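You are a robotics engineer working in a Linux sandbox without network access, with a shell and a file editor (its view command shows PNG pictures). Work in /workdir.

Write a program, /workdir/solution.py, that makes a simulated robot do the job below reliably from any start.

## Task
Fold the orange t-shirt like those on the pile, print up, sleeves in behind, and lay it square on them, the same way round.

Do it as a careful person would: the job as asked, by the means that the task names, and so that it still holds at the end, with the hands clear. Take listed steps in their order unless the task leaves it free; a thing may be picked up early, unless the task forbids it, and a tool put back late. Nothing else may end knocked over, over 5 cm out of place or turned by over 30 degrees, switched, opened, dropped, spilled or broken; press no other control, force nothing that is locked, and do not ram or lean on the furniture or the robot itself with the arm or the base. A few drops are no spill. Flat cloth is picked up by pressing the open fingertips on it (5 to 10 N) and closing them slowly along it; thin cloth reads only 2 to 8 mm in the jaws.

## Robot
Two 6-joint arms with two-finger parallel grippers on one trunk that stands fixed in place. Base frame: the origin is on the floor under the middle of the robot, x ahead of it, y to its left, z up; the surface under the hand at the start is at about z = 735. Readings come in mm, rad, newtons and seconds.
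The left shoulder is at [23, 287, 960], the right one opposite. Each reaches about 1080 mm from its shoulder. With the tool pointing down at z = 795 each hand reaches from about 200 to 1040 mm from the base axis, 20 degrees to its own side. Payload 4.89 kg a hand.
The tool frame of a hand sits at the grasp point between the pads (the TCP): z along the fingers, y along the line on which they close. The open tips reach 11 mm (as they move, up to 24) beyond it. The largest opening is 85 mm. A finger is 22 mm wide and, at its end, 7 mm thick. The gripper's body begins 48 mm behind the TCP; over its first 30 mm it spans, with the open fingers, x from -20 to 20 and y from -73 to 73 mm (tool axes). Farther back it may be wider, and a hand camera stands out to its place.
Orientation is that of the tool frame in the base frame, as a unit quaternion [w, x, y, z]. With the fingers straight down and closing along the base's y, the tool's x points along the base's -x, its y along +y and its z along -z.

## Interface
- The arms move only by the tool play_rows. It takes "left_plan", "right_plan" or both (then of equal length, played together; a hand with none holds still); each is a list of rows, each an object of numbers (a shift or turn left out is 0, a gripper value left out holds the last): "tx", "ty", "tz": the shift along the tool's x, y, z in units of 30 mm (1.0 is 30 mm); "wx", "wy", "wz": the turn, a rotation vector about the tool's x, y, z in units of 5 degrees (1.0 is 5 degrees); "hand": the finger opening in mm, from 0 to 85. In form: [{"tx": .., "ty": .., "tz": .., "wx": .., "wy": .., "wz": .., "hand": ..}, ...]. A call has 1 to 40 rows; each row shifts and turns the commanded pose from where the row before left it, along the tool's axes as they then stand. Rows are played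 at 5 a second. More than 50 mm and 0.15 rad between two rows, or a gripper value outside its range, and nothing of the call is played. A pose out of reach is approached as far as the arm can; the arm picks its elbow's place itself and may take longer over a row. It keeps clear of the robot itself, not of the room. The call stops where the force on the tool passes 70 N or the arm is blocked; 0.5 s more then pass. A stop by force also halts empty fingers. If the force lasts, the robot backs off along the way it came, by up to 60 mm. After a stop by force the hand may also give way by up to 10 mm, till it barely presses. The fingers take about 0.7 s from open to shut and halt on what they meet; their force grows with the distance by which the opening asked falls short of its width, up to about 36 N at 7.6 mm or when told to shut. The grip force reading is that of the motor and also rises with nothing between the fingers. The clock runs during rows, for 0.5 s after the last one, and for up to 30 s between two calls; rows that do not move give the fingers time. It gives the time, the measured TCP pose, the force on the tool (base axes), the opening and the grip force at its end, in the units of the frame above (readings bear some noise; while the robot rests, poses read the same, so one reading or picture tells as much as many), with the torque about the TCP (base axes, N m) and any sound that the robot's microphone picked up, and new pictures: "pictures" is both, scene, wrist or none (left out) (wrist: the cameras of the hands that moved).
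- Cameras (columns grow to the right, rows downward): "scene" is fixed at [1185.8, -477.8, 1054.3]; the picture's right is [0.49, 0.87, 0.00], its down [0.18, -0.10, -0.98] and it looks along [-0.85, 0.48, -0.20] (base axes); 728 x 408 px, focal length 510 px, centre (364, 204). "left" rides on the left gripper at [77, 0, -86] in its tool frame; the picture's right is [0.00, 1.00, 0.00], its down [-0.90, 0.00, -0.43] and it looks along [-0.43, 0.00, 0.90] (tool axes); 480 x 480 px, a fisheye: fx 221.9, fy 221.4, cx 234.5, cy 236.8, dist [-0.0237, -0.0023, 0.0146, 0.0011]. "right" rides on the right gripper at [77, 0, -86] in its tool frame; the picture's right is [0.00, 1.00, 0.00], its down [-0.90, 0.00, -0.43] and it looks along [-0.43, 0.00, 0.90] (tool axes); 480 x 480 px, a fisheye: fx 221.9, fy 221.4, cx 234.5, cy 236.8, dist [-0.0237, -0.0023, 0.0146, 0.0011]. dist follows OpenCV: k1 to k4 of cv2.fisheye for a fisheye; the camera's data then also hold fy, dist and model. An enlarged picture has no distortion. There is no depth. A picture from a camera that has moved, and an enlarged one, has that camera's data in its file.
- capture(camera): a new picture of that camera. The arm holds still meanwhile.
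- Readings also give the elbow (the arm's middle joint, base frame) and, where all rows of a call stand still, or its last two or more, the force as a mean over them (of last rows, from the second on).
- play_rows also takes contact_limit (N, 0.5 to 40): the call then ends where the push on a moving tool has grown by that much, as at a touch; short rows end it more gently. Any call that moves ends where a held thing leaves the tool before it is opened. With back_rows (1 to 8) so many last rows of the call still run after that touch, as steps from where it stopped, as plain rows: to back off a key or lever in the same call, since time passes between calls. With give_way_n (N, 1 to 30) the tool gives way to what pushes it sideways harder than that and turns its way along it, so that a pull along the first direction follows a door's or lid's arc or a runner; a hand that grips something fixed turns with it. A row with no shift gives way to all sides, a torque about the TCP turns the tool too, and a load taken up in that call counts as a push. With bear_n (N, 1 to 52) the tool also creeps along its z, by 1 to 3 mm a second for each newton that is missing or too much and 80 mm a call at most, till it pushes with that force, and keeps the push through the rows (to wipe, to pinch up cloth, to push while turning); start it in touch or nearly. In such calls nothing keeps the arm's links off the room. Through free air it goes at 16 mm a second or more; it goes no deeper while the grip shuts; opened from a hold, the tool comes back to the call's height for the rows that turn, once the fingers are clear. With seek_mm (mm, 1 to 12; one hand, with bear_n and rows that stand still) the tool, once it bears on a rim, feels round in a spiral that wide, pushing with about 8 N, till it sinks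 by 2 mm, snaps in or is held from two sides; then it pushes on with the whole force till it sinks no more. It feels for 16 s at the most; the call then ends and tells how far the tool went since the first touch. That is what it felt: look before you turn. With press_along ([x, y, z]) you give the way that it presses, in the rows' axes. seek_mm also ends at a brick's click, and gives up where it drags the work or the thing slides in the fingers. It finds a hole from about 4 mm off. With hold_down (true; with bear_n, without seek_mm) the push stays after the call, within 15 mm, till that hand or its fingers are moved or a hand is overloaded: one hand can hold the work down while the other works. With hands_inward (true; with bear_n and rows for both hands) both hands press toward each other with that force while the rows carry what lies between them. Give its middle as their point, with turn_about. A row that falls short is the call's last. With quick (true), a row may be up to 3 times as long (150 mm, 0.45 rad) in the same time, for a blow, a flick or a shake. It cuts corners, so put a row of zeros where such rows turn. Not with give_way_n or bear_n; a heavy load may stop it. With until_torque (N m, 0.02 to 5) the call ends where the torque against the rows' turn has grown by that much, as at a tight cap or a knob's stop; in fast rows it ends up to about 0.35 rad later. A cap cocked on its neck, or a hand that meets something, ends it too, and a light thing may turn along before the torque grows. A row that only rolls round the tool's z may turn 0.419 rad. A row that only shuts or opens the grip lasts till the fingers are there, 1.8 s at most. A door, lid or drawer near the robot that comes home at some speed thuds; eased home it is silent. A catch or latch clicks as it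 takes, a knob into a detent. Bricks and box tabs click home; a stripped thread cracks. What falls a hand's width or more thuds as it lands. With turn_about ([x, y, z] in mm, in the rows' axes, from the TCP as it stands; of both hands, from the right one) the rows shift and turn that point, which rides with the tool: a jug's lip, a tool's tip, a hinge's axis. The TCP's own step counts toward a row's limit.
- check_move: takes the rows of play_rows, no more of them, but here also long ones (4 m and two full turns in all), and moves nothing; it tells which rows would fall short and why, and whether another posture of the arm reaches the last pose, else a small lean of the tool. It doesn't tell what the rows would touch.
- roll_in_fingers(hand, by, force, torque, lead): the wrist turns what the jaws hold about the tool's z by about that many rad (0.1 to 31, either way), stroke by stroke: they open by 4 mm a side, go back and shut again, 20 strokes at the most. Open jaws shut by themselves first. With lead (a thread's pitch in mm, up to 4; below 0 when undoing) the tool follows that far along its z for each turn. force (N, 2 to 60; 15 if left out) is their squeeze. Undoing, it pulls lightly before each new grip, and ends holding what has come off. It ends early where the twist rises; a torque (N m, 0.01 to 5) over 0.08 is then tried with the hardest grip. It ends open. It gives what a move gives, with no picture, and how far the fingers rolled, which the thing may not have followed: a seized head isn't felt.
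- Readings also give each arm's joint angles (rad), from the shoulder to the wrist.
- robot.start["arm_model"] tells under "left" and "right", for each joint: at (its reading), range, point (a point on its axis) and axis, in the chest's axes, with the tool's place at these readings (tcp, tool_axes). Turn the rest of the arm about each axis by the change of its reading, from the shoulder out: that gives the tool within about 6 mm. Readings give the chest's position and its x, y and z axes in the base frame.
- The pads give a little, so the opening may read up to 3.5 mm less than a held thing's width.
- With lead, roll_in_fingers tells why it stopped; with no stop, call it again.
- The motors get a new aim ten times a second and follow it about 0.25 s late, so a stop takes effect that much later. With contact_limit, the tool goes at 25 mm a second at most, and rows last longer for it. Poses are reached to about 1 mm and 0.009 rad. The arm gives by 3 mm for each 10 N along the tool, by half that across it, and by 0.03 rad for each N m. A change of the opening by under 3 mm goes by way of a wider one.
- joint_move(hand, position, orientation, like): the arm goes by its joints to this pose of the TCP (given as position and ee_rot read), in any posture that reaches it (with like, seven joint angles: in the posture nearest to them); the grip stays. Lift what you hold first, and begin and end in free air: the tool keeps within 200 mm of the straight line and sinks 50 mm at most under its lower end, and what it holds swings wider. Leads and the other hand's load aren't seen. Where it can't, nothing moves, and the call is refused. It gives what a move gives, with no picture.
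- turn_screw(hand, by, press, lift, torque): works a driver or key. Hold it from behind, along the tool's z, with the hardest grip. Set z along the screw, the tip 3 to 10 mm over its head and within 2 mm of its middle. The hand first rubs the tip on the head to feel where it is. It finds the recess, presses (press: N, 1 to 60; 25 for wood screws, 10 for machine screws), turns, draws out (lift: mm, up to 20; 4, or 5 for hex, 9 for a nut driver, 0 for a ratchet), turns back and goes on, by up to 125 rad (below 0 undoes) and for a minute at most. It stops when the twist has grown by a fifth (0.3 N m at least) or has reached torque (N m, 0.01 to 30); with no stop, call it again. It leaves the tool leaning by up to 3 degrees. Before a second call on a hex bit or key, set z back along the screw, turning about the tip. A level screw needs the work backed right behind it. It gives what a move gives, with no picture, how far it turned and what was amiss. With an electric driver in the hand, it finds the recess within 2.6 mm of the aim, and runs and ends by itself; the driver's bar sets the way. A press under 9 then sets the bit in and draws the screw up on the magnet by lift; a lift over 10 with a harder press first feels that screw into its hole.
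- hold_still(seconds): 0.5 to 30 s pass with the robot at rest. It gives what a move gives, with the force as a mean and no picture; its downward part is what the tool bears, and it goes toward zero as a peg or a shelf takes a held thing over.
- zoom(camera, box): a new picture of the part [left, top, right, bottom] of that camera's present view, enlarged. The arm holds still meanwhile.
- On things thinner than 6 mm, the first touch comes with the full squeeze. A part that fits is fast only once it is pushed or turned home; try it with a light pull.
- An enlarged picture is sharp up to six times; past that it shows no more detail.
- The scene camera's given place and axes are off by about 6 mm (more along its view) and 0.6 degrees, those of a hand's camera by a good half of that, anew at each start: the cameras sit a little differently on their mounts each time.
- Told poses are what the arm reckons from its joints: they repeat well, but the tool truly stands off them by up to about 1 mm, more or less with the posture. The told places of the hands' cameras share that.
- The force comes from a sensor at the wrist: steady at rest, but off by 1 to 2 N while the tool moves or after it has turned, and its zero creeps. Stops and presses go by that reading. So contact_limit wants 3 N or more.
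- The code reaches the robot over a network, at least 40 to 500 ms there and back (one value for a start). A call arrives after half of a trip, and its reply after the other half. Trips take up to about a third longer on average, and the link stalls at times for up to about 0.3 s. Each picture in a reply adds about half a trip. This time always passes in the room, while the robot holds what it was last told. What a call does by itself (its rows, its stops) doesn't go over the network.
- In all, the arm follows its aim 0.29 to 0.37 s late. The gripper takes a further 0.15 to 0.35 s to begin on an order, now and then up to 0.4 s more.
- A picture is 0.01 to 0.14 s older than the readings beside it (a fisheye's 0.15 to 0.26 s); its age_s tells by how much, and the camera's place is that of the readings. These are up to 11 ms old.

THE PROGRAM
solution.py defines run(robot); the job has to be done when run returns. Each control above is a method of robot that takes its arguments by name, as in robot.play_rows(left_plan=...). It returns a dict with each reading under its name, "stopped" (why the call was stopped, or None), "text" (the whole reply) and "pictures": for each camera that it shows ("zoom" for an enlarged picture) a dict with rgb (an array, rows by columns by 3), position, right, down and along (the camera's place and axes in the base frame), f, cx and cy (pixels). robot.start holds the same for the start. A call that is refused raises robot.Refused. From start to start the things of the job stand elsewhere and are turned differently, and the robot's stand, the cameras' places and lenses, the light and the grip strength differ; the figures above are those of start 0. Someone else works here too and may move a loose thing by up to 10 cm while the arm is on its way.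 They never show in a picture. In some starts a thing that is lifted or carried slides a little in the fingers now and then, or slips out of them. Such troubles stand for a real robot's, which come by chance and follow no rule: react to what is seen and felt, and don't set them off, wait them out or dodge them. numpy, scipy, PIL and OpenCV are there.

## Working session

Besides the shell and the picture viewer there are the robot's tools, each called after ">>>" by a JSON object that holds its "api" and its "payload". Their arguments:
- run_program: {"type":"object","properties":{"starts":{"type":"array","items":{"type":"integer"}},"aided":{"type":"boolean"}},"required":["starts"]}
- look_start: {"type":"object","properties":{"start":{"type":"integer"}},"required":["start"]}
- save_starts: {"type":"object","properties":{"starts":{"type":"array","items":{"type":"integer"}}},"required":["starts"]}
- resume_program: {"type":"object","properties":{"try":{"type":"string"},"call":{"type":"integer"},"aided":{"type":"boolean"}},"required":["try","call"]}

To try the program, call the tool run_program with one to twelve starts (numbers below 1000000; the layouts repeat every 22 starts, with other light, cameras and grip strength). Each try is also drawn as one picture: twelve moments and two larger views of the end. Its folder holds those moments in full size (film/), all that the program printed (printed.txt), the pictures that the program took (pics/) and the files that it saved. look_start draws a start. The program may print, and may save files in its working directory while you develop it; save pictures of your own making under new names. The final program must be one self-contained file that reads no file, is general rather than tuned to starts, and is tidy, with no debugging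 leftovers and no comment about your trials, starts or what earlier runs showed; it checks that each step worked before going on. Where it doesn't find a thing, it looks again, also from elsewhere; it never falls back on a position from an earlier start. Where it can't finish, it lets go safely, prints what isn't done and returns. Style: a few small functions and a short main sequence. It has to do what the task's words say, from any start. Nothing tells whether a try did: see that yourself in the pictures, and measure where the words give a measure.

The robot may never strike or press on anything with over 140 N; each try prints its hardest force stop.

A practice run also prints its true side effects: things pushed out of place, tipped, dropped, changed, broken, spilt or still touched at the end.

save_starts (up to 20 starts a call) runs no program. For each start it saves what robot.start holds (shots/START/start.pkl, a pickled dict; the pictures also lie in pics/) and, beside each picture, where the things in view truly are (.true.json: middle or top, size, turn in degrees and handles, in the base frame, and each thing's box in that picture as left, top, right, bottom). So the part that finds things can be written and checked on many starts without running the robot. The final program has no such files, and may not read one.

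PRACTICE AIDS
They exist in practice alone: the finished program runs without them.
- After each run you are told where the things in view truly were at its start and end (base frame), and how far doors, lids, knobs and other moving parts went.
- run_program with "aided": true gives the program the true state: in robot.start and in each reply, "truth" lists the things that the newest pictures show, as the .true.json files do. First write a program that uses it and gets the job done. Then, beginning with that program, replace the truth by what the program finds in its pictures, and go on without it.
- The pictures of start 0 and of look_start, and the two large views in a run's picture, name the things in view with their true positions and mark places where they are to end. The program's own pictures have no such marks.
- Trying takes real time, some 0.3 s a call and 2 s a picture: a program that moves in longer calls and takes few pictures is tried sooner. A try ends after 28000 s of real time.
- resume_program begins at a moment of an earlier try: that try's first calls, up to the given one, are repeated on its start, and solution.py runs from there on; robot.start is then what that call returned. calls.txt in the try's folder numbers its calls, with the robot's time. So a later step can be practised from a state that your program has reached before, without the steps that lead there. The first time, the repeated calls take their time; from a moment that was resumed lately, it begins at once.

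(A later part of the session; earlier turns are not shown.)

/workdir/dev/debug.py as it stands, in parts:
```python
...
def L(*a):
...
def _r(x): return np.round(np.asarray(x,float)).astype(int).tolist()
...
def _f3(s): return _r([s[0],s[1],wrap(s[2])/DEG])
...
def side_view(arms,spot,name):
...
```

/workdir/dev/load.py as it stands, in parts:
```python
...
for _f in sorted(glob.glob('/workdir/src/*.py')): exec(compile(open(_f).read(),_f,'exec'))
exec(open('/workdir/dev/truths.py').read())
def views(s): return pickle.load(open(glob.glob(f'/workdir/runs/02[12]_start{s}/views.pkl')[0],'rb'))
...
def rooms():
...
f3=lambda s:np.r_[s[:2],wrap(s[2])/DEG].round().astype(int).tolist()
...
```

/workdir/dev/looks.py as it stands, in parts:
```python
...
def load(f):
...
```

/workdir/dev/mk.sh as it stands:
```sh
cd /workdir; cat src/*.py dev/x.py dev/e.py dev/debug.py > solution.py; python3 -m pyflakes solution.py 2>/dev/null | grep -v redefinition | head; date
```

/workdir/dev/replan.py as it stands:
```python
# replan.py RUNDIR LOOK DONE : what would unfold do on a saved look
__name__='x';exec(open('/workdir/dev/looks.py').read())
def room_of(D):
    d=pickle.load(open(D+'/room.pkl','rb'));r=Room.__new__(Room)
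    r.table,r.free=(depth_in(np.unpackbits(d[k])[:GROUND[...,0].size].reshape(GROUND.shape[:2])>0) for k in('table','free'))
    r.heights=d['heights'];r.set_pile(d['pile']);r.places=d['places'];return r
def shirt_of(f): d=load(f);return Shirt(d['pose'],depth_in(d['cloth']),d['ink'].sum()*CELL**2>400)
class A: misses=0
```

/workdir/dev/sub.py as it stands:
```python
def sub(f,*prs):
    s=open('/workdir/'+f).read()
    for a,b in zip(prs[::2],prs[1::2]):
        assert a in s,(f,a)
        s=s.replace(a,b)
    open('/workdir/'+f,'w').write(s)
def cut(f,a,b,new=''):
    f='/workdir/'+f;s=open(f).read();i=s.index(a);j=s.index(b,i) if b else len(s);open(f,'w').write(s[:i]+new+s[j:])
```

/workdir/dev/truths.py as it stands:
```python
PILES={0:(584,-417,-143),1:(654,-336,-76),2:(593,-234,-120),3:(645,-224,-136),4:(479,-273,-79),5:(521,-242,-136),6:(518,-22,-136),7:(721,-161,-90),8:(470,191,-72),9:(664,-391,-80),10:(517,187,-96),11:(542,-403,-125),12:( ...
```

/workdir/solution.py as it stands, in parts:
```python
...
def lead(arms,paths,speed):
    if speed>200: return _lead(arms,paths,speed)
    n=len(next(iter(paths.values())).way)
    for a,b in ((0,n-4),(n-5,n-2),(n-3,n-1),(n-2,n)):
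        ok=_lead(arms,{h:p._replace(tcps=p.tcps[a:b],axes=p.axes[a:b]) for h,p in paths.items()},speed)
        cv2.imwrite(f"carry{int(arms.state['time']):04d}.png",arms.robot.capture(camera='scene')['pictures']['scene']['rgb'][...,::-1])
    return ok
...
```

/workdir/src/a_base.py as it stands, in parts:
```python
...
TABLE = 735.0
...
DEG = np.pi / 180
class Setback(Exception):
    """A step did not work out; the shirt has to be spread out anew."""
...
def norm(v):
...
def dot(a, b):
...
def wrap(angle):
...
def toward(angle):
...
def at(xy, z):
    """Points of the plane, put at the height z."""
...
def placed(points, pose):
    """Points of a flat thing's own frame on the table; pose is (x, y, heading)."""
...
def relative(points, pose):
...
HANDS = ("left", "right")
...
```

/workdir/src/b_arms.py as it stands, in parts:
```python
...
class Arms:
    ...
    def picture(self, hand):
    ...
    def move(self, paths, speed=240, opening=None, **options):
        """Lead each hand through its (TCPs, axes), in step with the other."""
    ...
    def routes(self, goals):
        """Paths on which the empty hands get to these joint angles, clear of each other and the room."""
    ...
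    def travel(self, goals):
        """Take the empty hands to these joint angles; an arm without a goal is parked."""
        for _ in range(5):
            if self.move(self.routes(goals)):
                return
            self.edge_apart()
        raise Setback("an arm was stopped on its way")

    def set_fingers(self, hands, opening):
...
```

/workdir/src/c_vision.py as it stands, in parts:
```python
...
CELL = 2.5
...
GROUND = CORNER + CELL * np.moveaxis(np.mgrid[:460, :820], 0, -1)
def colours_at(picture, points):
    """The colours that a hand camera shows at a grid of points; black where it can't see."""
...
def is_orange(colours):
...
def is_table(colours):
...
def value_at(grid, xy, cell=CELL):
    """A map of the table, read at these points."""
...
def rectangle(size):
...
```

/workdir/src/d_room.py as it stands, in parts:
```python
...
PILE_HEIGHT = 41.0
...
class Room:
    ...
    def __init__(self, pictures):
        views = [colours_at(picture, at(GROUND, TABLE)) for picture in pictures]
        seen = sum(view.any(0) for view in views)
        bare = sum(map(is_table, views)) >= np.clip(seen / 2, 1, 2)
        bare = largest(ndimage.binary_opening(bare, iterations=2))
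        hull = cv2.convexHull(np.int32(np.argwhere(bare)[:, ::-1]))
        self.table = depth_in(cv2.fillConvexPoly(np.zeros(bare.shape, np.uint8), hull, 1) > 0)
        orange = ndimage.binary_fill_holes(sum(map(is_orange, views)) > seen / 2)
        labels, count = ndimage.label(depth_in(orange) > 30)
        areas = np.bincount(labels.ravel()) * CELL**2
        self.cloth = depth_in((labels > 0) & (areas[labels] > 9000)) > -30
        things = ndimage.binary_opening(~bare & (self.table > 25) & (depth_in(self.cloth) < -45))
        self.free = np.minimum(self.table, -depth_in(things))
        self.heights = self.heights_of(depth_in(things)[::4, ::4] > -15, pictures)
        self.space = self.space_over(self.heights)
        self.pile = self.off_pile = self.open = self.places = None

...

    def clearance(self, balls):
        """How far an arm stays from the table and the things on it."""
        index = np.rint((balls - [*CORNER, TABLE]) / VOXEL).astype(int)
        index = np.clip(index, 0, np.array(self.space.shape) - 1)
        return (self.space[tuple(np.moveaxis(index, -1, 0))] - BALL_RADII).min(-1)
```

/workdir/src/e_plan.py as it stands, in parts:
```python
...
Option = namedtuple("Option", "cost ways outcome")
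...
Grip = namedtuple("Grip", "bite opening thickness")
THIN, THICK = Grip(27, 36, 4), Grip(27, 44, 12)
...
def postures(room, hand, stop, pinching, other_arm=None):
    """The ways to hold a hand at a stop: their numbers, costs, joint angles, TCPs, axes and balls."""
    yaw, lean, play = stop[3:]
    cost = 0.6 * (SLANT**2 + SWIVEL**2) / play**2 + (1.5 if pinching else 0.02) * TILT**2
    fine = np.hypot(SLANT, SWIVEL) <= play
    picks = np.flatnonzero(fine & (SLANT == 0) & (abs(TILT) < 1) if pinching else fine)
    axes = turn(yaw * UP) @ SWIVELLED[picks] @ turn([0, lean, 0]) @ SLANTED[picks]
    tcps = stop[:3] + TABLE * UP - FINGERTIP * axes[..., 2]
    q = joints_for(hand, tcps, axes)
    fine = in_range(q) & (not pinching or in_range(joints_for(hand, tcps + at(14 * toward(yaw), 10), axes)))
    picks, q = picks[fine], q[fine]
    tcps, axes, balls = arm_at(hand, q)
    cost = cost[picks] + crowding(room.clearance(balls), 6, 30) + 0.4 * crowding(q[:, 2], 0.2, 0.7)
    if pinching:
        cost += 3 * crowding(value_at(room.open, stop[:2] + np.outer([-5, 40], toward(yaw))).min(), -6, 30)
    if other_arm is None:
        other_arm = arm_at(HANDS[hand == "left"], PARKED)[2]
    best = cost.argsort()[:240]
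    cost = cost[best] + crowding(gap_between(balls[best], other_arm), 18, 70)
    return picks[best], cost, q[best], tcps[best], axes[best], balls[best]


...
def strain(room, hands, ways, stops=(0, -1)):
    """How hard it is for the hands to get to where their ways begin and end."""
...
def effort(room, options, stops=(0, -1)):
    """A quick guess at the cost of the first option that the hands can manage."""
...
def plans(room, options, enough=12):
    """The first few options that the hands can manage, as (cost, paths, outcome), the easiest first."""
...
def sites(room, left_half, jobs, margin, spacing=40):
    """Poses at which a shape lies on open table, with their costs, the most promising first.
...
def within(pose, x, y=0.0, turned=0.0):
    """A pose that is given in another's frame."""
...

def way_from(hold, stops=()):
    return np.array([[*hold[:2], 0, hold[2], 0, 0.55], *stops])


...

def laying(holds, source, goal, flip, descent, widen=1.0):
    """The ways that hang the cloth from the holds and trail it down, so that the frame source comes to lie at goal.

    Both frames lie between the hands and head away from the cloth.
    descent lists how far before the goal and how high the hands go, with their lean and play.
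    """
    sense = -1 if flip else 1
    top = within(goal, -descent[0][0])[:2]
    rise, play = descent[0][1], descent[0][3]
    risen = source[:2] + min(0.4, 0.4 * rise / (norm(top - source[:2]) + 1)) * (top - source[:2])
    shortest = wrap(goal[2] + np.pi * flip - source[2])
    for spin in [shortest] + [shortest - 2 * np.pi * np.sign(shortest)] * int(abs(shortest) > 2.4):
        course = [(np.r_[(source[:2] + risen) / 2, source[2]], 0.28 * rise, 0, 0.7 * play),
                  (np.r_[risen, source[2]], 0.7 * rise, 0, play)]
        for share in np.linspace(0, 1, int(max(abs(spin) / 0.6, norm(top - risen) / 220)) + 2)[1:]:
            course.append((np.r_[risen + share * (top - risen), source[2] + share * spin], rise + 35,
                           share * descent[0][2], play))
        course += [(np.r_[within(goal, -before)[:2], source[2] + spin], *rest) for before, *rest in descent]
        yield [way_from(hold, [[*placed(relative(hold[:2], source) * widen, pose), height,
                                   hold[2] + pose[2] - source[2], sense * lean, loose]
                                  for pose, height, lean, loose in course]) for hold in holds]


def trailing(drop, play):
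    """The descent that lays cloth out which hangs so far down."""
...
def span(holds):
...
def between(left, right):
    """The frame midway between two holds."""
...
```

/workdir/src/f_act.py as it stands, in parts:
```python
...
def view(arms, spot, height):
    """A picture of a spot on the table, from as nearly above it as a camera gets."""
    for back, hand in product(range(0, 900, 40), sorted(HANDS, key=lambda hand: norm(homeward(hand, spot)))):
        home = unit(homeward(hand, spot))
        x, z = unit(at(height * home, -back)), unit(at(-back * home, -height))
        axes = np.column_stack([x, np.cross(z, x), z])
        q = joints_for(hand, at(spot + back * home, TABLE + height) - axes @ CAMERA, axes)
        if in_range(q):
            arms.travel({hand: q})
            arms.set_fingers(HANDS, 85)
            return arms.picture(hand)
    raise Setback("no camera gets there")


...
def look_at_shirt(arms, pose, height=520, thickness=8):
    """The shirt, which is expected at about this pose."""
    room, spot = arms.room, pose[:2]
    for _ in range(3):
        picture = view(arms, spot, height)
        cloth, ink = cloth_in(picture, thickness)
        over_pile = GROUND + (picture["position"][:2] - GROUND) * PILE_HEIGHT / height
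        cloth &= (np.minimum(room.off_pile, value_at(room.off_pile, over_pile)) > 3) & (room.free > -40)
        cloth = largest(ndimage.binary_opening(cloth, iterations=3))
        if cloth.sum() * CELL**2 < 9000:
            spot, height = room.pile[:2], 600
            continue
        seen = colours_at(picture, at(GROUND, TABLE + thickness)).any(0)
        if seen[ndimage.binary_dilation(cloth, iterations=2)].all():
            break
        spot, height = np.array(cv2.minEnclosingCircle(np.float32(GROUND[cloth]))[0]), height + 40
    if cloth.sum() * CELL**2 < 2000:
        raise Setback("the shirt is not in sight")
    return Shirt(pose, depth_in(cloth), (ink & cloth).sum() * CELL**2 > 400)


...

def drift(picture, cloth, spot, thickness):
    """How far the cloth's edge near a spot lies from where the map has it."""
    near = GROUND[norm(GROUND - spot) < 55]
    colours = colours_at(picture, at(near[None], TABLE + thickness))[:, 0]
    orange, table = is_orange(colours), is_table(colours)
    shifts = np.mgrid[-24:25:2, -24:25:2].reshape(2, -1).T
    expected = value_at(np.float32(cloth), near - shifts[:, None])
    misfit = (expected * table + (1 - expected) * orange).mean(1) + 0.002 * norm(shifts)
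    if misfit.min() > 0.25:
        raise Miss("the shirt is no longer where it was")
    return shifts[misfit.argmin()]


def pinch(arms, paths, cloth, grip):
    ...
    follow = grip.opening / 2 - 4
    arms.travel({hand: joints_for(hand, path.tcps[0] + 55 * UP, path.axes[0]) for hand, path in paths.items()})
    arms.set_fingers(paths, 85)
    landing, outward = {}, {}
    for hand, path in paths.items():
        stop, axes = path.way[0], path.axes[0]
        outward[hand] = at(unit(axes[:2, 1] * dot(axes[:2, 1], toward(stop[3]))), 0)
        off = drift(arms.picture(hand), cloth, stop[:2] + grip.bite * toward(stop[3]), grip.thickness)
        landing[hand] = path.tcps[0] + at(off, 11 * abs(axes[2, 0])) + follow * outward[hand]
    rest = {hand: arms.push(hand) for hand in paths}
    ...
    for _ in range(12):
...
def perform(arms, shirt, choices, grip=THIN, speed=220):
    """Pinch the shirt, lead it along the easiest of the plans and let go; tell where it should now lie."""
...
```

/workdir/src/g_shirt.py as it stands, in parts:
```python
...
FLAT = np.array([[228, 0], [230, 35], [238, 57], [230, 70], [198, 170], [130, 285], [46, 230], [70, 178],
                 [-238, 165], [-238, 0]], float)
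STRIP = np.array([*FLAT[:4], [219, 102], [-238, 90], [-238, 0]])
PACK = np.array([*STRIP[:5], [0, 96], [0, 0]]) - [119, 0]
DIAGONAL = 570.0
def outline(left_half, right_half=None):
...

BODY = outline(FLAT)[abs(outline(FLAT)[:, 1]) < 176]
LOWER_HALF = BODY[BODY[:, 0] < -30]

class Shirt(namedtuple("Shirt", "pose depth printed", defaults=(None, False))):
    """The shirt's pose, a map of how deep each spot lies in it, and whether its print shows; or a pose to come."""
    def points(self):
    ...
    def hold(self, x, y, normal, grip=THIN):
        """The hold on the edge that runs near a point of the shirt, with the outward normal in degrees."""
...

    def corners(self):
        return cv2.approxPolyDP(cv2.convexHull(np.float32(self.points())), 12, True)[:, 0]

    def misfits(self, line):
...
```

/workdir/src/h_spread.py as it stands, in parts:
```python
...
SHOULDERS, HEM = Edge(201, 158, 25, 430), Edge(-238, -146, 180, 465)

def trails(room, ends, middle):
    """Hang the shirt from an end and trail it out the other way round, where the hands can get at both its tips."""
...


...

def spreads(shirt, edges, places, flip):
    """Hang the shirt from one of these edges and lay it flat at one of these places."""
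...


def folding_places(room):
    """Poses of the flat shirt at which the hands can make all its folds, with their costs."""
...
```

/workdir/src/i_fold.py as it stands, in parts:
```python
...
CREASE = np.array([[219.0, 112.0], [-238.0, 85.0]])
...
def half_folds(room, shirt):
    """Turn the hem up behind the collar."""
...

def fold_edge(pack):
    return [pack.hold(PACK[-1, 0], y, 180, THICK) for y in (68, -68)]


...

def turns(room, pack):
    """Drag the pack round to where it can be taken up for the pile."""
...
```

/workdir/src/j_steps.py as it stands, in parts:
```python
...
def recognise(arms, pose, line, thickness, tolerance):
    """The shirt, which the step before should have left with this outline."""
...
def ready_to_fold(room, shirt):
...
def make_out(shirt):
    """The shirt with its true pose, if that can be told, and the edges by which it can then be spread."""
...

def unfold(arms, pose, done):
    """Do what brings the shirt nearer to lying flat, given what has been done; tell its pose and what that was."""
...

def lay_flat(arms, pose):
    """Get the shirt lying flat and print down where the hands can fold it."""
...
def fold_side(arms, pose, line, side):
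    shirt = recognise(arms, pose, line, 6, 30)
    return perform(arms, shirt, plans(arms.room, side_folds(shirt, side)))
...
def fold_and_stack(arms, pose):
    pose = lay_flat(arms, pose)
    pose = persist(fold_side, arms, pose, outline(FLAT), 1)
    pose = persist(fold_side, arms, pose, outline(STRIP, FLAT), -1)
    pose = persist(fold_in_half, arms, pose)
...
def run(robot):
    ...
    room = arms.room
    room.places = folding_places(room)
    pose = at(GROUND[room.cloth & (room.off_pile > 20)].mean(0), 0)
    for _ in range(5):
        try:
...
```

View /workdir/v/a.png

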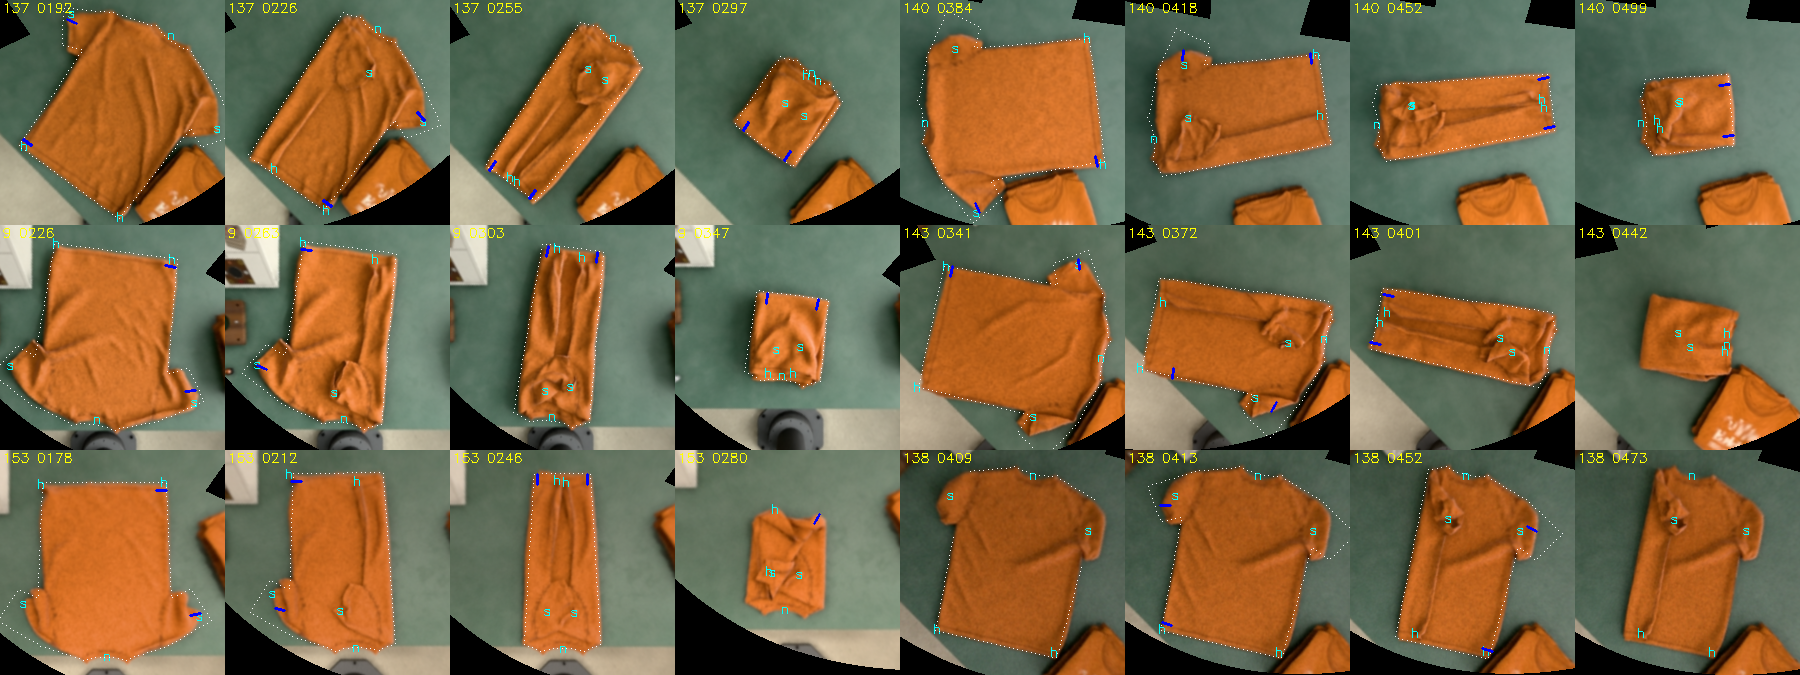

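```bash
cd /workdir && python3 - <<'E'
exec(open('dev/sub.py').read())
sub('src/b_arms.py','if self.move(self.routes(goals)):','if self.move(self.routes(goals), opening=85):',
 '"""Take the empty hands to these joint angles; an arm without a goal is parked."""','"""Take the open hands to these joint angles; an arm without a goal is parked."""')
sub('src/d_room.py','self.pile = self.off_pile = self.open = self.places = None','self.pile = self.off_pile = self.open = self.places = self.handed = None',
 '''    def clearance(''','''    def beside_pile(self, picture, points):
        """Which points of the table a picture shows clear of the pile."""
        eye = picture["position"]
        over = points + (eye[:2] - points) * PILE_HEIGHT / (eye[2] - TABLE)
        return np.minimum(value_at(self.off_pile, points), value_at(self.off_pile, over)) > 3

    def clearance(''')
sub('src/e_plan.py','''def way_from(hold, stops=()):
    return np.array([[*hold[:2], 0, hold[2], 0, 0.55], *stops])''','''def way_from(hold, stops=(), level=0):
    return np.array([[*hold[:2], level, hold[2], 0, 0.55], *stops])''',
 'descent, widen=1.0):','descent, widen=1.0, level=0):',
 '0.28 * rise, 0, 0.7 * play)','level + 0.28 * rise, 0, 0.7 * play)',
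 '''                                   hold[2] + pose[2] - source[2], sense * lean, loose]
                                  for pose, height, lean, loose in course]) for hold in holds]''',
 '''                                hold[2] + pose[2] - source[2], sense * lean, loose]
                               for pose, height, lean, loose in course], level) for hold in holds]''',
 '''    if pinching:
        cost += 3''','''    if pinching and stop[2] == 0:
        cost += 3''')
sub('src/f_act.py','''            arms.set_fingers(HANDS, 85)
''','','''    arms.set_fingers(paths, 85)
''','',
'''        over_pile = GROUND + (picture["position"][:2] - GROUND) * PILE_HEIGHT / height
        cloth &= (np.minimum(room.off_pile, value_at(room.off_pile, over_pile)) > 3) & (room.free > -40)
''','''        cloth &= room.beside_pile(picture, GROUND) & (room.free > -40)
''',
'def drift(picture, cloth, spot, thickness):','def drift(room, picture, cloth, spot, height):',
'''    colours = colours_at(picture, at(near[None], TABLE + thickness))[:, 0]
    orange, table = is_orange(colours), is_table(colours)
''','''    colours = colours_at(picture, at(near[None], TABLE + height))[:, 0]
    orange, table = is_orange(colours) & room.beside_pile(picture, near), is_table(colours)
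''',
'''        off = drift(arms.picture(hand), cloth, stop[:2] + grip.bite * toward(stop[3]), grip.thickness)
''','''        edge = stop[:2] + grip.bite * toward(stop[3])
        off = drift(arms.room, arms.picture(hand), cloth, edge, grip.thickness) if stop[2] == 0 else (0, 0)
''')
cut('src/h_spread.py','def trails','def spreads','''def trails(room, ends):
    """Hang the shirt from an end and trail it out where the hands can get at both its tips.

    Each end comes with the side to which it is to go: 1 for the left, -1 for the right.
    """
    tips = np.array([[0, 0, 0], [2 * THIN.bite - DIAGONAL, 0, np.pi]])
    cone = [[50, 20], [-225, 95], [-455, 130], [-535, 80]]
    spots, pairs = list(sites(room, cone, [tips[:, None, :2]], 0)), []
    for side in (1, -1):
        places = ((effort(room, [Option(cost, [way_from(within(site, *tip)) for tip in tips], site)], [0]), site)
                  for cost, site in spots if side * np.sin(site[2]) > 0.4)
        for cost, site in islice((place for place in places if place[0] < np.inf), 20):
            pairs += [(cost + 2 * rank + 30 * (side != wish), end, site) for rank, (end, wish) in enumerate(ends)]
    for cost, end, site in sorted(pairs, key=first):
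        ways = next(laying([end], end, site, np.cos(site[2] - end[2]) < 0, trailing(DIAGONAL - 25, 1.6)))
        yield Option(cost, ways, within(site, -240))


def stretches(room, left, right):
    """Hang the shirt between two ends that lie far apart, and lay it out with them on these sides."""
    width = span([left, right])
    widen = np.clip(510 / (width + 1), 1, 1.04)
    shape = [[15, widen * width / 2 + 40], [-100, 250], [-235, 190], [-375, 150]]
    jobs = [[[[-60, 240]], [[-350, -80]]], [[[-60, -240]], [[-350, 80]]]]
    for cost, site in sites(room, shape, jobs, -10) if width > 440 else ():
        holds = [left, right] if np.cos(site[2]) > 0 else [right, left]
        ways = next(laying(holds, between(*holds), site, False, trailing(360, 1.3), widen))
        yield Option(cost + 5 * (abs(np.cos(site[2])) < 0.5), ways, within(site, -150))


''')
open('src/h_spread.py','a').write('''def handedness(room):
    """1 if at the best place the shirt's own left shoulder falls to the left hand, else -1."""
    ways = next(spreads(Shirt(room.places[0][1]), [SHOULDERS], room.places, False)).ways
    return 1 if strain(room, HANDS, ways, [-1, -4]) <= strain(room, HANDS[::-1], ways, [-1, -4]) else -1


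''')
sub('src/g_shirt.py','''    def corners(self):''','''    def sleeves(self):
        """Holds at the tips of the shirt's own left and right sleeve."""
        sides = (-1, 1) if self.printed else (1, -1)
        return [self.ends(placed(FLAT[-2] * [1, -side], self.pose))[0] for side in sides]

    def notch(self):
        """The deepest notch in the shirt's edge; mostly that is an armpit."""
        rim = GROUND[abs(self.depth) < CELL]
        hull = cv2.convexHull(np.float32(rim))
        return max(rim, key=lambda point: cv2.pointPolygonTest(hull, point, True))

    def corners(self):''',
'''BODY = outline(FLAT)[abs(outline(FLAT)[:, 1]) < 176]
''','''def sleeveless(line):
    return line[abs(line[:, 1]) < 176]


BODY = sleeveless(outline(FLAT))
''')
cut('src/j_steps.py','def unfold','def lay_flat','''def moves(room, shirt, edges, done):
    """What would bring the shirt nearer to lying flat, the most direct first, as (name, options)."""
    middle = shirt.points().mean(0)
    ends = shirt.ends(middle)
    if edges:
        sleeves = list(zip(shirt.sleeves(), (room.handed, -room.handed)))
        if done[-3:] != ["spread"] * 3:
            yield "spread", spreads(shirt, edges, room.places, shirt.printed)
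        for sleeve, side in sleeves if HEM in edges and done[-2:] != ["stretch"] * 2 else ():
            yield "stretch", stretches(room, *[sleeve, shirt.ends(sleeve)[0]][::side])
        yield "trail", trails(room, sleeves[::(-1)**done.count("trail")])
    elif done[-1:] == ["trail"]:
        near = max(ends, key=lambda end: dot(end[:2], toward(shirt.pose[2])))
        ends = shirt.ends(near)
        yield "stretch", stretches(room, *sorted([near, ends[0]], key=lambda end: -end[1]))
    elif done:
        notch = shirt.notch()
        ends.sort(key=lambda end: abs(norm(end[:2] - notch) - 110))
        ends.insert(0, ends.pop(max(0, done.count("stretch") - 2) % min(3, len(ends))))
    yield "trail", trails(room, [(end, room.handed) for end in ends])


def unfold(arms, pose, done):
    """Make the next move toward a flat shirt; tell the shirt's pose and the move's name, or None if it is flat."""
    room, shirt, edges = arms.room, look_at_shirt(arms, pose, 500, 5), []
    if done[-1:] != ["trail"]:
        shirt, edges = make_out(shirt)
    if done and edges and ready_to_fold(room, shirt):
        return shirt.pose, None
    for name, options in moves(room, shirt, edges, done):
        choices = plans(room, options)
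        if choices:
            return perform(arms, shirt, choices), name
    raise Setback("the hands can't get at the shirt")


''')
sub('src/j_steps.py','pose, outline(FLAT), 1)','pose, BODY, 1)','pose, outline(STRIP, FLAT), -1)','pose, sleeveless(outline(STRIP, FLAT)), -1)',
'recognise(arms, pose, line, 6, 30)','recognise(arms, pose, line, 6, 25)',
'''    room.places = folding_places(room)
''','''    room.places = folding_places(room)
    room.handed = handedness(room)
''')
E
cat > /tmp/h1.py <<'E'
exec(open('/workdir/dev/load.py').read());R=rooms()
for s in map(int,sys.argv[1:]):
    r=R[s];t=time.time();r.places=pickle.load(open(f'/tmp/P{s}.pkl','rb'));r.handed=handedness(r);o=[]
    sh=Shirt(r.places[0][1]);end=sh.hold(100,0,0)
    for side in (1,-1):
        c=plans(r,trails(r,[(end,side)]));site=within(c[0][2],240)
        tips=[site,within(site,-516,0,np.pi)]
        c2=plans(r,stretches(r,*sorted(tips,key=lambda e:-e[1])))
        o.append(f'{side}: tr {c[0][0]:.0f} {f3(c[0][2])} st '+(f'{c2[0][0]:.0f} {f3(c2[0][2])}' if c2 else '-'))
    print(s,f3(sh.pose),r.handed,*o,f'{time.time()-t:.0f}s',flush=True)
E
cat dev/par.sh; (python3 /tmp/h1.py $(seq 0 2 21) > /tmp/o1 & python3 /tmp/h1.py $(seq 1 2 21) > /tmp/o2; wait); sort -n /tmp/o1 /tmp/o2
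```

```text
export OMP_NUM_THREADS=1 OPENBLAS_NUM_THREADS=1; python3 $1 $(seq 0 10) > /tmp/o1 2>&1 & python3 $1 $(seq 11 21) >/tmp/o2 2>&1; wait; cat /tmp/o1 /tmp/o2
0 [770, -170, -18] 1 1: tr 1 [855, -129, 96] st 2 [853, -91, 24] -1: tr 0 [816, -262, -72] st 2 [853, -91, 24] 15s
1 [730, 10, 12] 1 1: tr 1 [691, 116, 126] st 1 [660, 90, -180] -1: tr 1 [770, -2, -60] st 1 [660, 90, -180] 23s
2 [790, -10, 120] 1 1: tr 1 [900, -105, 102] st 3 [920, 10, 0] -1: tr 1 [900, -155, -78] st 3 [920, 10, 0] 14s
3 [850, 30, -24] 1 1: tr 2 [924, -58, 108] st 4 [900, 70, 0] -1: tr 1 [870, -82, -60] st 4 [900, 70, 0] 15s
4 [550, 70, 156] -1 1: tr 0 [670, 62, 120] st 6 [544, 127, 72] -1: tr 0 [592, 91, -42] st 6 [574, 121, 84] 31s
5 [790, -50, 108] 1 1: tr 0 [840, -85, 102] st 2 [881, -6, 6] -1: tr 0 [816, -142, -72] st 2 [881, -6, 6] 16s
6 [790, 150, 102] -1 1: tr 1 [835, -49, 96] st 2 [827, 196, -18] -1: tr 0 [810, 90, -90] st 2 [827, 196, -18] 18s
7 [830, 110, -6] 1 1: tr 3 [684, 302, 108] st 5 [740, 250, -180] -1: tr 2 [830, 178, -60] st 5 [740, 250, -180] 16s
8 [750, 310, 96] -1 1: tr 1 [825, 351, 84] st 4 [780, 445, -30] -1: tr 0 [730, 330, -90] st 4 [780, 445, -30] 27s
9 [730, -50, 12] 1 1: tr 0 [670, 82, 120] st 2 [660, 10, -180] -1: tr 1 [749, -36, -54] st 2 [660, 10, -180] 21s
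10 [810, 250, 90] -1 1: tr 1 [810, 270, 90] st 4 [901, 266, -6] -1: tr 1 [815, 269, -96] st 4 [901, 266, -6] 29s
11 [830, -110, 6] 1 1: tr 1 [875, -129, 96] st 2 [861, -126, 6] -1: tr 1 [820, -255, -78] st 2 [861, -126, 6] 14s
12 [830, 10, 12] 1 1: tr 1 [735, 91, 96] st 2 [847, 24, 18] -1: tr 1 [748, 9, -114] st 2 [847, 24, 18] 13s
13 [770, -10, 96] 1 1: tr 0 [795, -89, 96] st 1 [841, 54, 6] -1: tr 0 [775, -31, -96] st 1 [841, 54, 6] 19s
14 [810, 50, -24] 1 1: tr 1 [840, 15, 102] st 3 [863, 119, 12] -1: tr 1 [840, -95, -78] st 3 [863, 119, 12] 17s
15 [790, 130, 18] 1 1: tr 3 [624, 302, 108] st 3 [700, 170, -180] -1: tr 1 [644, 78, -108] st 3 [700, 170, -180] 29s
16 [810, 30, -24] 1 1: tr 1 [900, -125, 102] st 2 [860, 90, 0] -1: tr 1 [856, -42, -72] st 2 [860, 90, 0] 16s
17 [790, -50, 108] 1 1: tr 0 [840, -45, 102] st 1 [861, 14, 6] -1: tr 0 [796, -142, -72] st 1 [861, 14, 6] 16s
18 [810, 50, -36] 1 1: tr 1 [875, -109, 96] st 3 [900, 130, 0] -1: tr 1 [855, 49, -96] st 3 [900, 130, 0] 13s
19 [830, -110, -12] 1 1: tr 1 [895, -109, 96] st 3 [853, -51, 24] -1: tr 1 [836, -242, -72] st 3 [853, -51, 24] 12s
20 [550, 30, 162] -1 1: tr 0 [650, 62, 120] st 1 [480, 70, -180] -1: tr 0 [712, -91, -66] st 3 [741, 26, -6] 37s
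21 [830, 70, 12] 1 1: tr 2 [715, 111, 96] st 3 [760, 50, -180] -1: tr 0 [724, 58, -108] st 3 [760, 50, -180] 12s
```

```bash
cd /workdir && ls runs/036_start42 runs/020_start42 runs/038_start42 | tr '\n' ' '; tail -5 runs/036_start42/log.txt | cut -c1-450; python3 dev/mont.py v/a.png 5 220 $(ls runs/036_start42/*.png | grep -v film) $(ls runs/038_start42/side*.png)
```

```text
runs/020_start42: calls.txt film film.png log.txt o_pile_right.png pics printed.txt solution.py  runs/036_start42: calls.txt film film.png log.txt look0225.pkl look0272.pkl pics printed.txt side_top.png side_z.png solution.py  runs/038_start42: calls.txt film film.png log.txt look0225.pkl look0258.pkl pics printed.txt side_top.png side_z.png solution.py      . 308.4 28 {'pictures': 'wrist'} [(458, [-1, -1, 2], 38.0), (290, [5, -2, -9], 38.4)] 
     . 310.1 1 {'pictures': 'wrist'} [(458, [0, 0, 2], 85.2), (290, [5, -2, -9], 85.2)] 
{'name': 'orange t-shirt', 'centre': [509.0, -342.0, 797.0], 'corners': [[405.0, -276.0, 783.0], [461.0, -468.0, 789.0], [652.0, -373.0, 776.0], [575.0, -206.0, 784.0]], 'top_z': 836.0, 'own_corners': [[589.0, -256.0, 798.0], [623.0, -353.0, 796.0], [493.0, -342.0, 805.0], [533.0, -375.0, 795.0]], 'lies_open': 0.24, 'neck': [598.0, -312.0, 787.0]}
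     . 316.5 27 {} [(163, [0, 0, -1], 85.2), (458, [6, -2, -13], 85.2)] 
end real=396
```

View /workdir/v/a.png

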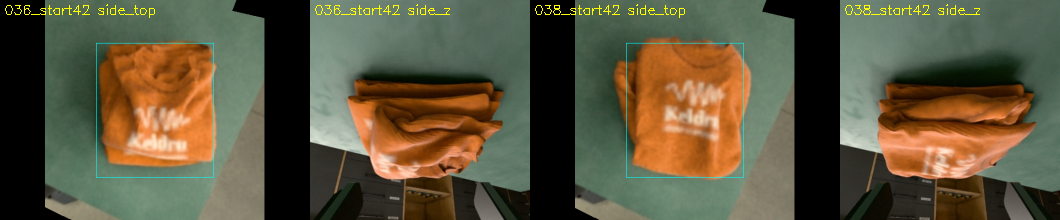

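```bash
cd /workdir && python3 - <<'E'
exec(open('dev/sub.py').read())
cut('src/i_fold.py','def fold_edge','def turns','''def fold_edge(pack, offsets=(68, -68)):
    return [pack.hold(PACK[-1, 0], y, 180, THICK) for y in offsets]


def carries(room, pack, offsets=(68, -68), level=0):
    """Hang the pack from its fold before the pile and draw it onto that, print up."""
    holds = fold_edge(pack, offsets)
    source = np.r_[np.mean(holds, 0)[:2], pack.pose[2] + np.pi]
    goal = within(room.pile, -106, 0, np.pi)
    for short in (0, 20, 40, 60, 80):
        descent = [(295 - short, 255, 0.2, 1), (295 - short, 218 + short / 4, 0.2, 1), (176, 208, 0.35, 1),
                   (99, 165, 0.5, 0.8), (51, 105, 0.6, 0.8), (0, 63, 0.7, 0.8)]
        for ways in laying(holds, source, goal, not pack.printed, descent, level=level):
            yield Option(short / 4, ways, room.pile)


''')
sub('src/h_spread.py','list(sites(room, cone, [tips[:, None, :2]], 0)), []','list(islice(sites(room, cone, [tips[:, None, :2]], 0), 400)), []')
E
cat > dev/e.py <<'E'
exec('PILES='+repr(__PILES__))
VARS={0:(1,85,27),5:(1,70,27),12:(1,85,27),8:(1,70,27),3:(1,85,40),7:(1,70,40),21:(1,85,40),1:(2,85,27),9:(2,70,27),13:(2,85,40),4:(2,70,40),20:(2,85,27)}
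_fs=fold_and_stack
def rel(room):
    t=_S['truth']
    if not t: return None
    f=lambda p:_r([*relative(np.array(p[:2]),room.pile),p[2]-TABLE])
    return 'h',*map(f,t['own_corners'][:2]),'s',*map(f,t['own_corners'][2:]),'n',f(t['neck']),'box',*map(f,t.get('corners',[])),'top',t['top_z']-TABLE
def fold_and_stack(arms,pose):
    room=arms.room
    lay=min(VARS,key=lambda k:norm(np.array(PILES[k][:2])-room.pile[:2])+100*abs(wrap((PILES[k][2]+90)*DEG-room.pile[2])))
    v=_S['var']=VARS[lay];CREASE[1,1]=v[1];STRIP[5,1]=v[1];L('VAR',v)
    pickle.dump(dict(table=np.packbits(room.table>0),free=np.packbits(room.free>0),heights=room.heights,pile=room.pile,places=room.places,handed=room.handed),open('room.pkl','wb'))
    _fs(arms,pose);pile_pic(arms)
    arms.misses=0
    pack=Shirt(room.pile,None,True)
    perform(arms,pack._replace(depth=room.free),plans(room,_car(room,pack,(0,),PILE_HEIGHT)),THICK,150);pile_pic(arms)
    raise RuntimeError('done')
_car=carries
def carries(room,pack):
    global THICK
    THICK=Grip(_S['var'][2],_S['var'][2]+17,12)
    return _car(room,pack,(0,) if _S['var'][0]==1 else (68,-68))
_un=unfold
def unfold(arms,pose,done):
    global THICK
    THICK=Grip(27,44,12)
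    r=_un(arms,pose,done);L('  =',r[1]);return r
_mo=make_out
def make_out(s):
    r=_mo(s);L('  edges',[e.normal for e in r[1]],_f3(r[0].pose),round(np.percentile(r[0].misfits(BODY),95)));return r
_lp=look_at_pile
def look_at_pile(arms,spot):
    _lp(arms,spot);_S['pilepic']=_S['pic']
_lead=lead
def lead(arms,paths,speed):
    way=next(iter(paths.values())).way;n=len(way)
    if speed>200 or way[-1,2]<50: return _lead(arms,paths,speed)
    for a,b in ((0,n-4),(n-5,n-3),(n-4,n-2),(n-3,n)):
        ok=_lead(arms,{h:p._replace(tcps=p.tcps[a:b],axes=p.axes[a:b]) for h,p in paths.items()},speed)
        r=arms.robot.capture(camera='scene');_S['truth']=next((t for t in r.get('truth') or [] if t['name']=='orange t-shirt'),None)
        cv2.imwrite(f"carry{int(arms.state['time']):04d}.png",r['pictures']['scene']['rgb'][...,::-1]);L('   carry',*(rel(arms.room) or [])[:8])
    return ok
LIMIT=2700
E
cat > dev/x.py <<'E'
def pile_pic(arms):
    room=arms.room;n=int(arms.state['time'])
    pic=view(arms,room.pile[:2],400);P=placed(np.moveaxis(np.mgrid[200:-200:-1,200:-200:-1],0,-1),room.pile)
    im=np.uint8(np.moveaxis(colours_at(pic,at(P,TABLE+55)),0,-1))[...,::-1].copy();cv2.rectangle(im,(93,78),(307,322),(255,255,0));cv2.imwrite(f'top{n:04d}.png',im);L('FINAL',*(rel(room) or []))
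    pickle.dump(dict(pic=pic,before=_S['pilepic'],pile=room.pile,truth=_S['truth']),open(f'final{n:04d}.pkl','wb'))
    side_view(arms,room.pile[:2],f'{n:04d}')
E
python3 - <<'E'
exec(open('/workdir/dev/truths.py').read())
s=open('/workdir/dev/e.py').read().replace("exec('PILES='+repr(__PILES__))",'PILES='+repr(PILES));open('/workdir/dev/e.py','w').write(s);print(PILES)
E
sed -i "s/r.places=d\['places'\];return r/r.places=d['places'];r.handed=d.get('handed') or handedness(r);return r/" dev/replan.py
cat > /tmp/h2.py <<'E'
exec(open('/workdir/dev/load.py').read());R=rooms()
for s in map(int,sys.argv[1:]):
    r=R[s];t=time.time();P=r.places=pickle.load(open(f'/tmp/P{s}.pkl','rb'));seen=[];o=[]
    for c,p in P:
        if all(abs(wrap(p[2]-a))>1 for a in seen) and len(seen)<2:
            seen.append(p[2]);c=plans(r,half_folds(r,Shirt(p)),3)
            if not c: o.append('nohalf');continue
            pk=Shirt(c[0][2])
            o.append(str(f3(pk.pose)))
            for off in ((0,),(68,-68)):
                c=plans(r,carries(r,pk,off),4);o.append(f'{c[0][0]:.0f}'+''.join(h[0] for h in c[0][1]) if c else '-')
    c=plans(r,carries(r,Shirt(r.pile,None,True),(0,),PILE_HEIGHT),4)
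    print(s,*o,'relay',c and round(c[0][0]),f'{time.time()-t:.0f}s',flush=True)
E
sh dev/par.sh /tmp/h2.py
cat > /tmp/h3.py <<'E'
exec(open('/workdir/dev/replan.py').read())
for f,done in [('134/look0127','tts'),('146/look0135','tts'),('148/look0131','tts'),('134/look0195','ttsts'),('146/look0213','tts'),('148/look0231','tts'),('143/look0170','ttsp'),('146/look0042',''),('146/look0071','t'),('146/look0101','tt'),('138/look0255','ttsppp'),('138/look0212','ttspp'),('138/look0172','ttsp')]:
    D='/workdir/runs/043_start'+f.split('/')[0];r=room_of(D);sh=shirt_of(f'/workdir/runs/043_start{f}.pkl');T=load(f'/workdir/runs/043_start{f}.pkl')['truth']
    done=[dict(t='trail',s='stretch',p='spread')[c] for c in done];t=time.time();edges=[]
    if done[-1:]!=['trail']: sh,edges=make_out(sh)
    print(f,[e.normal for e in edges],sh.printed,edges and ready_to_fold(r,sh),end=' ')
    for name,options in moves(r,sh,edges,done):
        c=plans(r,options);print(name,end=' ')
        if c:
            P=np.array(T['own_corners']+[T['neck']])[:,:2]
            print(round(c[0][0]),f3(c[0][2]),[(h[0],['h0','h1','S2','S3','n'][norm(P-p.way[0,:2]).argmin()],round(norm(P-p.way[0,:2]).min())) for h,p in c[0][1].items()],end=' ');break
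    print(f'{time.time()-t:.0f}s')
E
python3 /tmp/h3.py
```

```text
{0: (584, -417, -143), 1: (654, -336, -76), 2: (593, -234, -120), 3: (645, -224, -136), 4: (479, -273, -79), 5: (521, -242, -136), 6: (518, -22, -136), 7: (721, -161, -90), 8: (470, 191, -72), 9: (664, -391, -80), 10: (517, 187, -96), 11: (542, -403, -125), 12: (831, -369, -83), 13: (468, -142, -147), 14: (569, -185, -162), 15: (797, -209, -105), 16: (601, -192, -125), 17: (526, -249, -137), 18: (558, -104, -140), 19: (618, -381, -145), 20: (504, -329, -63), 21: (841, -324, -66)}
0 [810, -183, -18] 0r - relay 0 4s
1 [840, 33, 12] 0r - [719, 111, 78] 0r 3lr relay 0 12s
2 nohalf [892, 30, -6] 0r 11lr relay 0 11s
3 [852, 29, -24] 0r 6lr relay 0 10s
4 [448, 116, 156] 0r 1lr [691, 21, -12] 0r - relay 0 15s
5 [777, -10, 108] 0r 5lr [891, 19, 12] 0r 4lr relay 0 8s
6 [790, 152, 102] 0r 2lr [798, -261, -96] 0r - relay 0 13s
7 [941, 98, -6] 1r - [810, 252, 84] 0r 3lr relay 0 16s
8 [746, 352, 96] 0l 2rl relay 0 5s
9 [771, -41, 12] 0r - [745, -117, -72] 0r 2rl relay 0 8s
10 [810, 292, 90] 0l 2rl relay 0 5s
11 [941, -98, 6] 0r 22lr [790, -152, -102] 0r 13rl relay 0 12s
12 [871, 19, 12] 1r - [678, 30, -180] 0r - relay 0 3s
13 [758, 101, 96] 0r 4rl [872, 54, 6] 0r 4rl relay 0 8s
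14 [848, 33, -24] 0r 2lr [684, 141, 126] 0r 2rl relay 0 8s
15 [792, 131, 18] 1r - [639, 142, 174] 0r 13rl relay 0 9s
16 [848, 13, -24] 0r - relay 0 12s
17 [777, -10, 108] 0r 14lr [892, 14, 6] 0r 4lr relay 0 10s
18 [901, -16, -36] 0r 4lr relay 0 6s
19 [871, -119, -12] 0r 24lr relay 0 3s
20 [443, 65, 162] 0r 1lr [657, 65, 18] 0r - relay 0 15s
21 [871, 79, 12] 1r - [678, 50, -180] 0r 7rl relay 0 8s
134/look0127 [] True [] trail 1 [900, -105, 102] [('r', 'S2', 25)] 3s
146/look0135 [25] False False spread trail 2 [840, -25, 102] [('r', 'S2', 13)] 15s
148/look0131 [180] False False spread stretch 5 [847, 56, -18] [('l', 'S3', 17), ('r', 'h1', 22)] 4s
134/look0195 [] False [] trail 7 [900, -105, 102] [('r', 'h1', 17)] 3s
146/look0213 [] False [] trail 1 [840, -25, 102] [('r', 'S2', 33)] 4s
148/look0231 [] False [] trail 1 [885, 151, 84] [('l', 'S2', 23)] 3s
143/look0170 [] False [] trail 1 [855, -129, 96] [('r', 'S2', 20)] 4s
146/look0042 [] False [] trail 0 [840, -25, 102] [('r', 'S3', 11)] 3s
146/look0071 [] False [] stretch trail 1 [865, 91, 84] [('l', 'S2', 24)] 3s
146/look0101 [] False [] stretch 3 [863, 99, 12] [('l', 'h0', 31), ('r', 'S2', 15)] 3s
138/look0255 [180, 25] False False stretch stretch 2 [860, 210, 0] [('l', 'S3', 50), ('r', 'h1', 22)] 5s
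138/look0212 [180, 25] False False spread 10 [790, 150, 102] [('l', 'S3', 60), ('r', 'S2', 70)] 7s
138/look0172 [180, 25] False False spread 10 [790, 150, 102] [('l', 'S3', 58), ('r', 'S2', 95)] 3s
```

```bash
cd /workdir && sh dev/mk.sh && python3 -c "import solution"
```

```text
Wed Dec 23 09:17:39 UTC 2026
```

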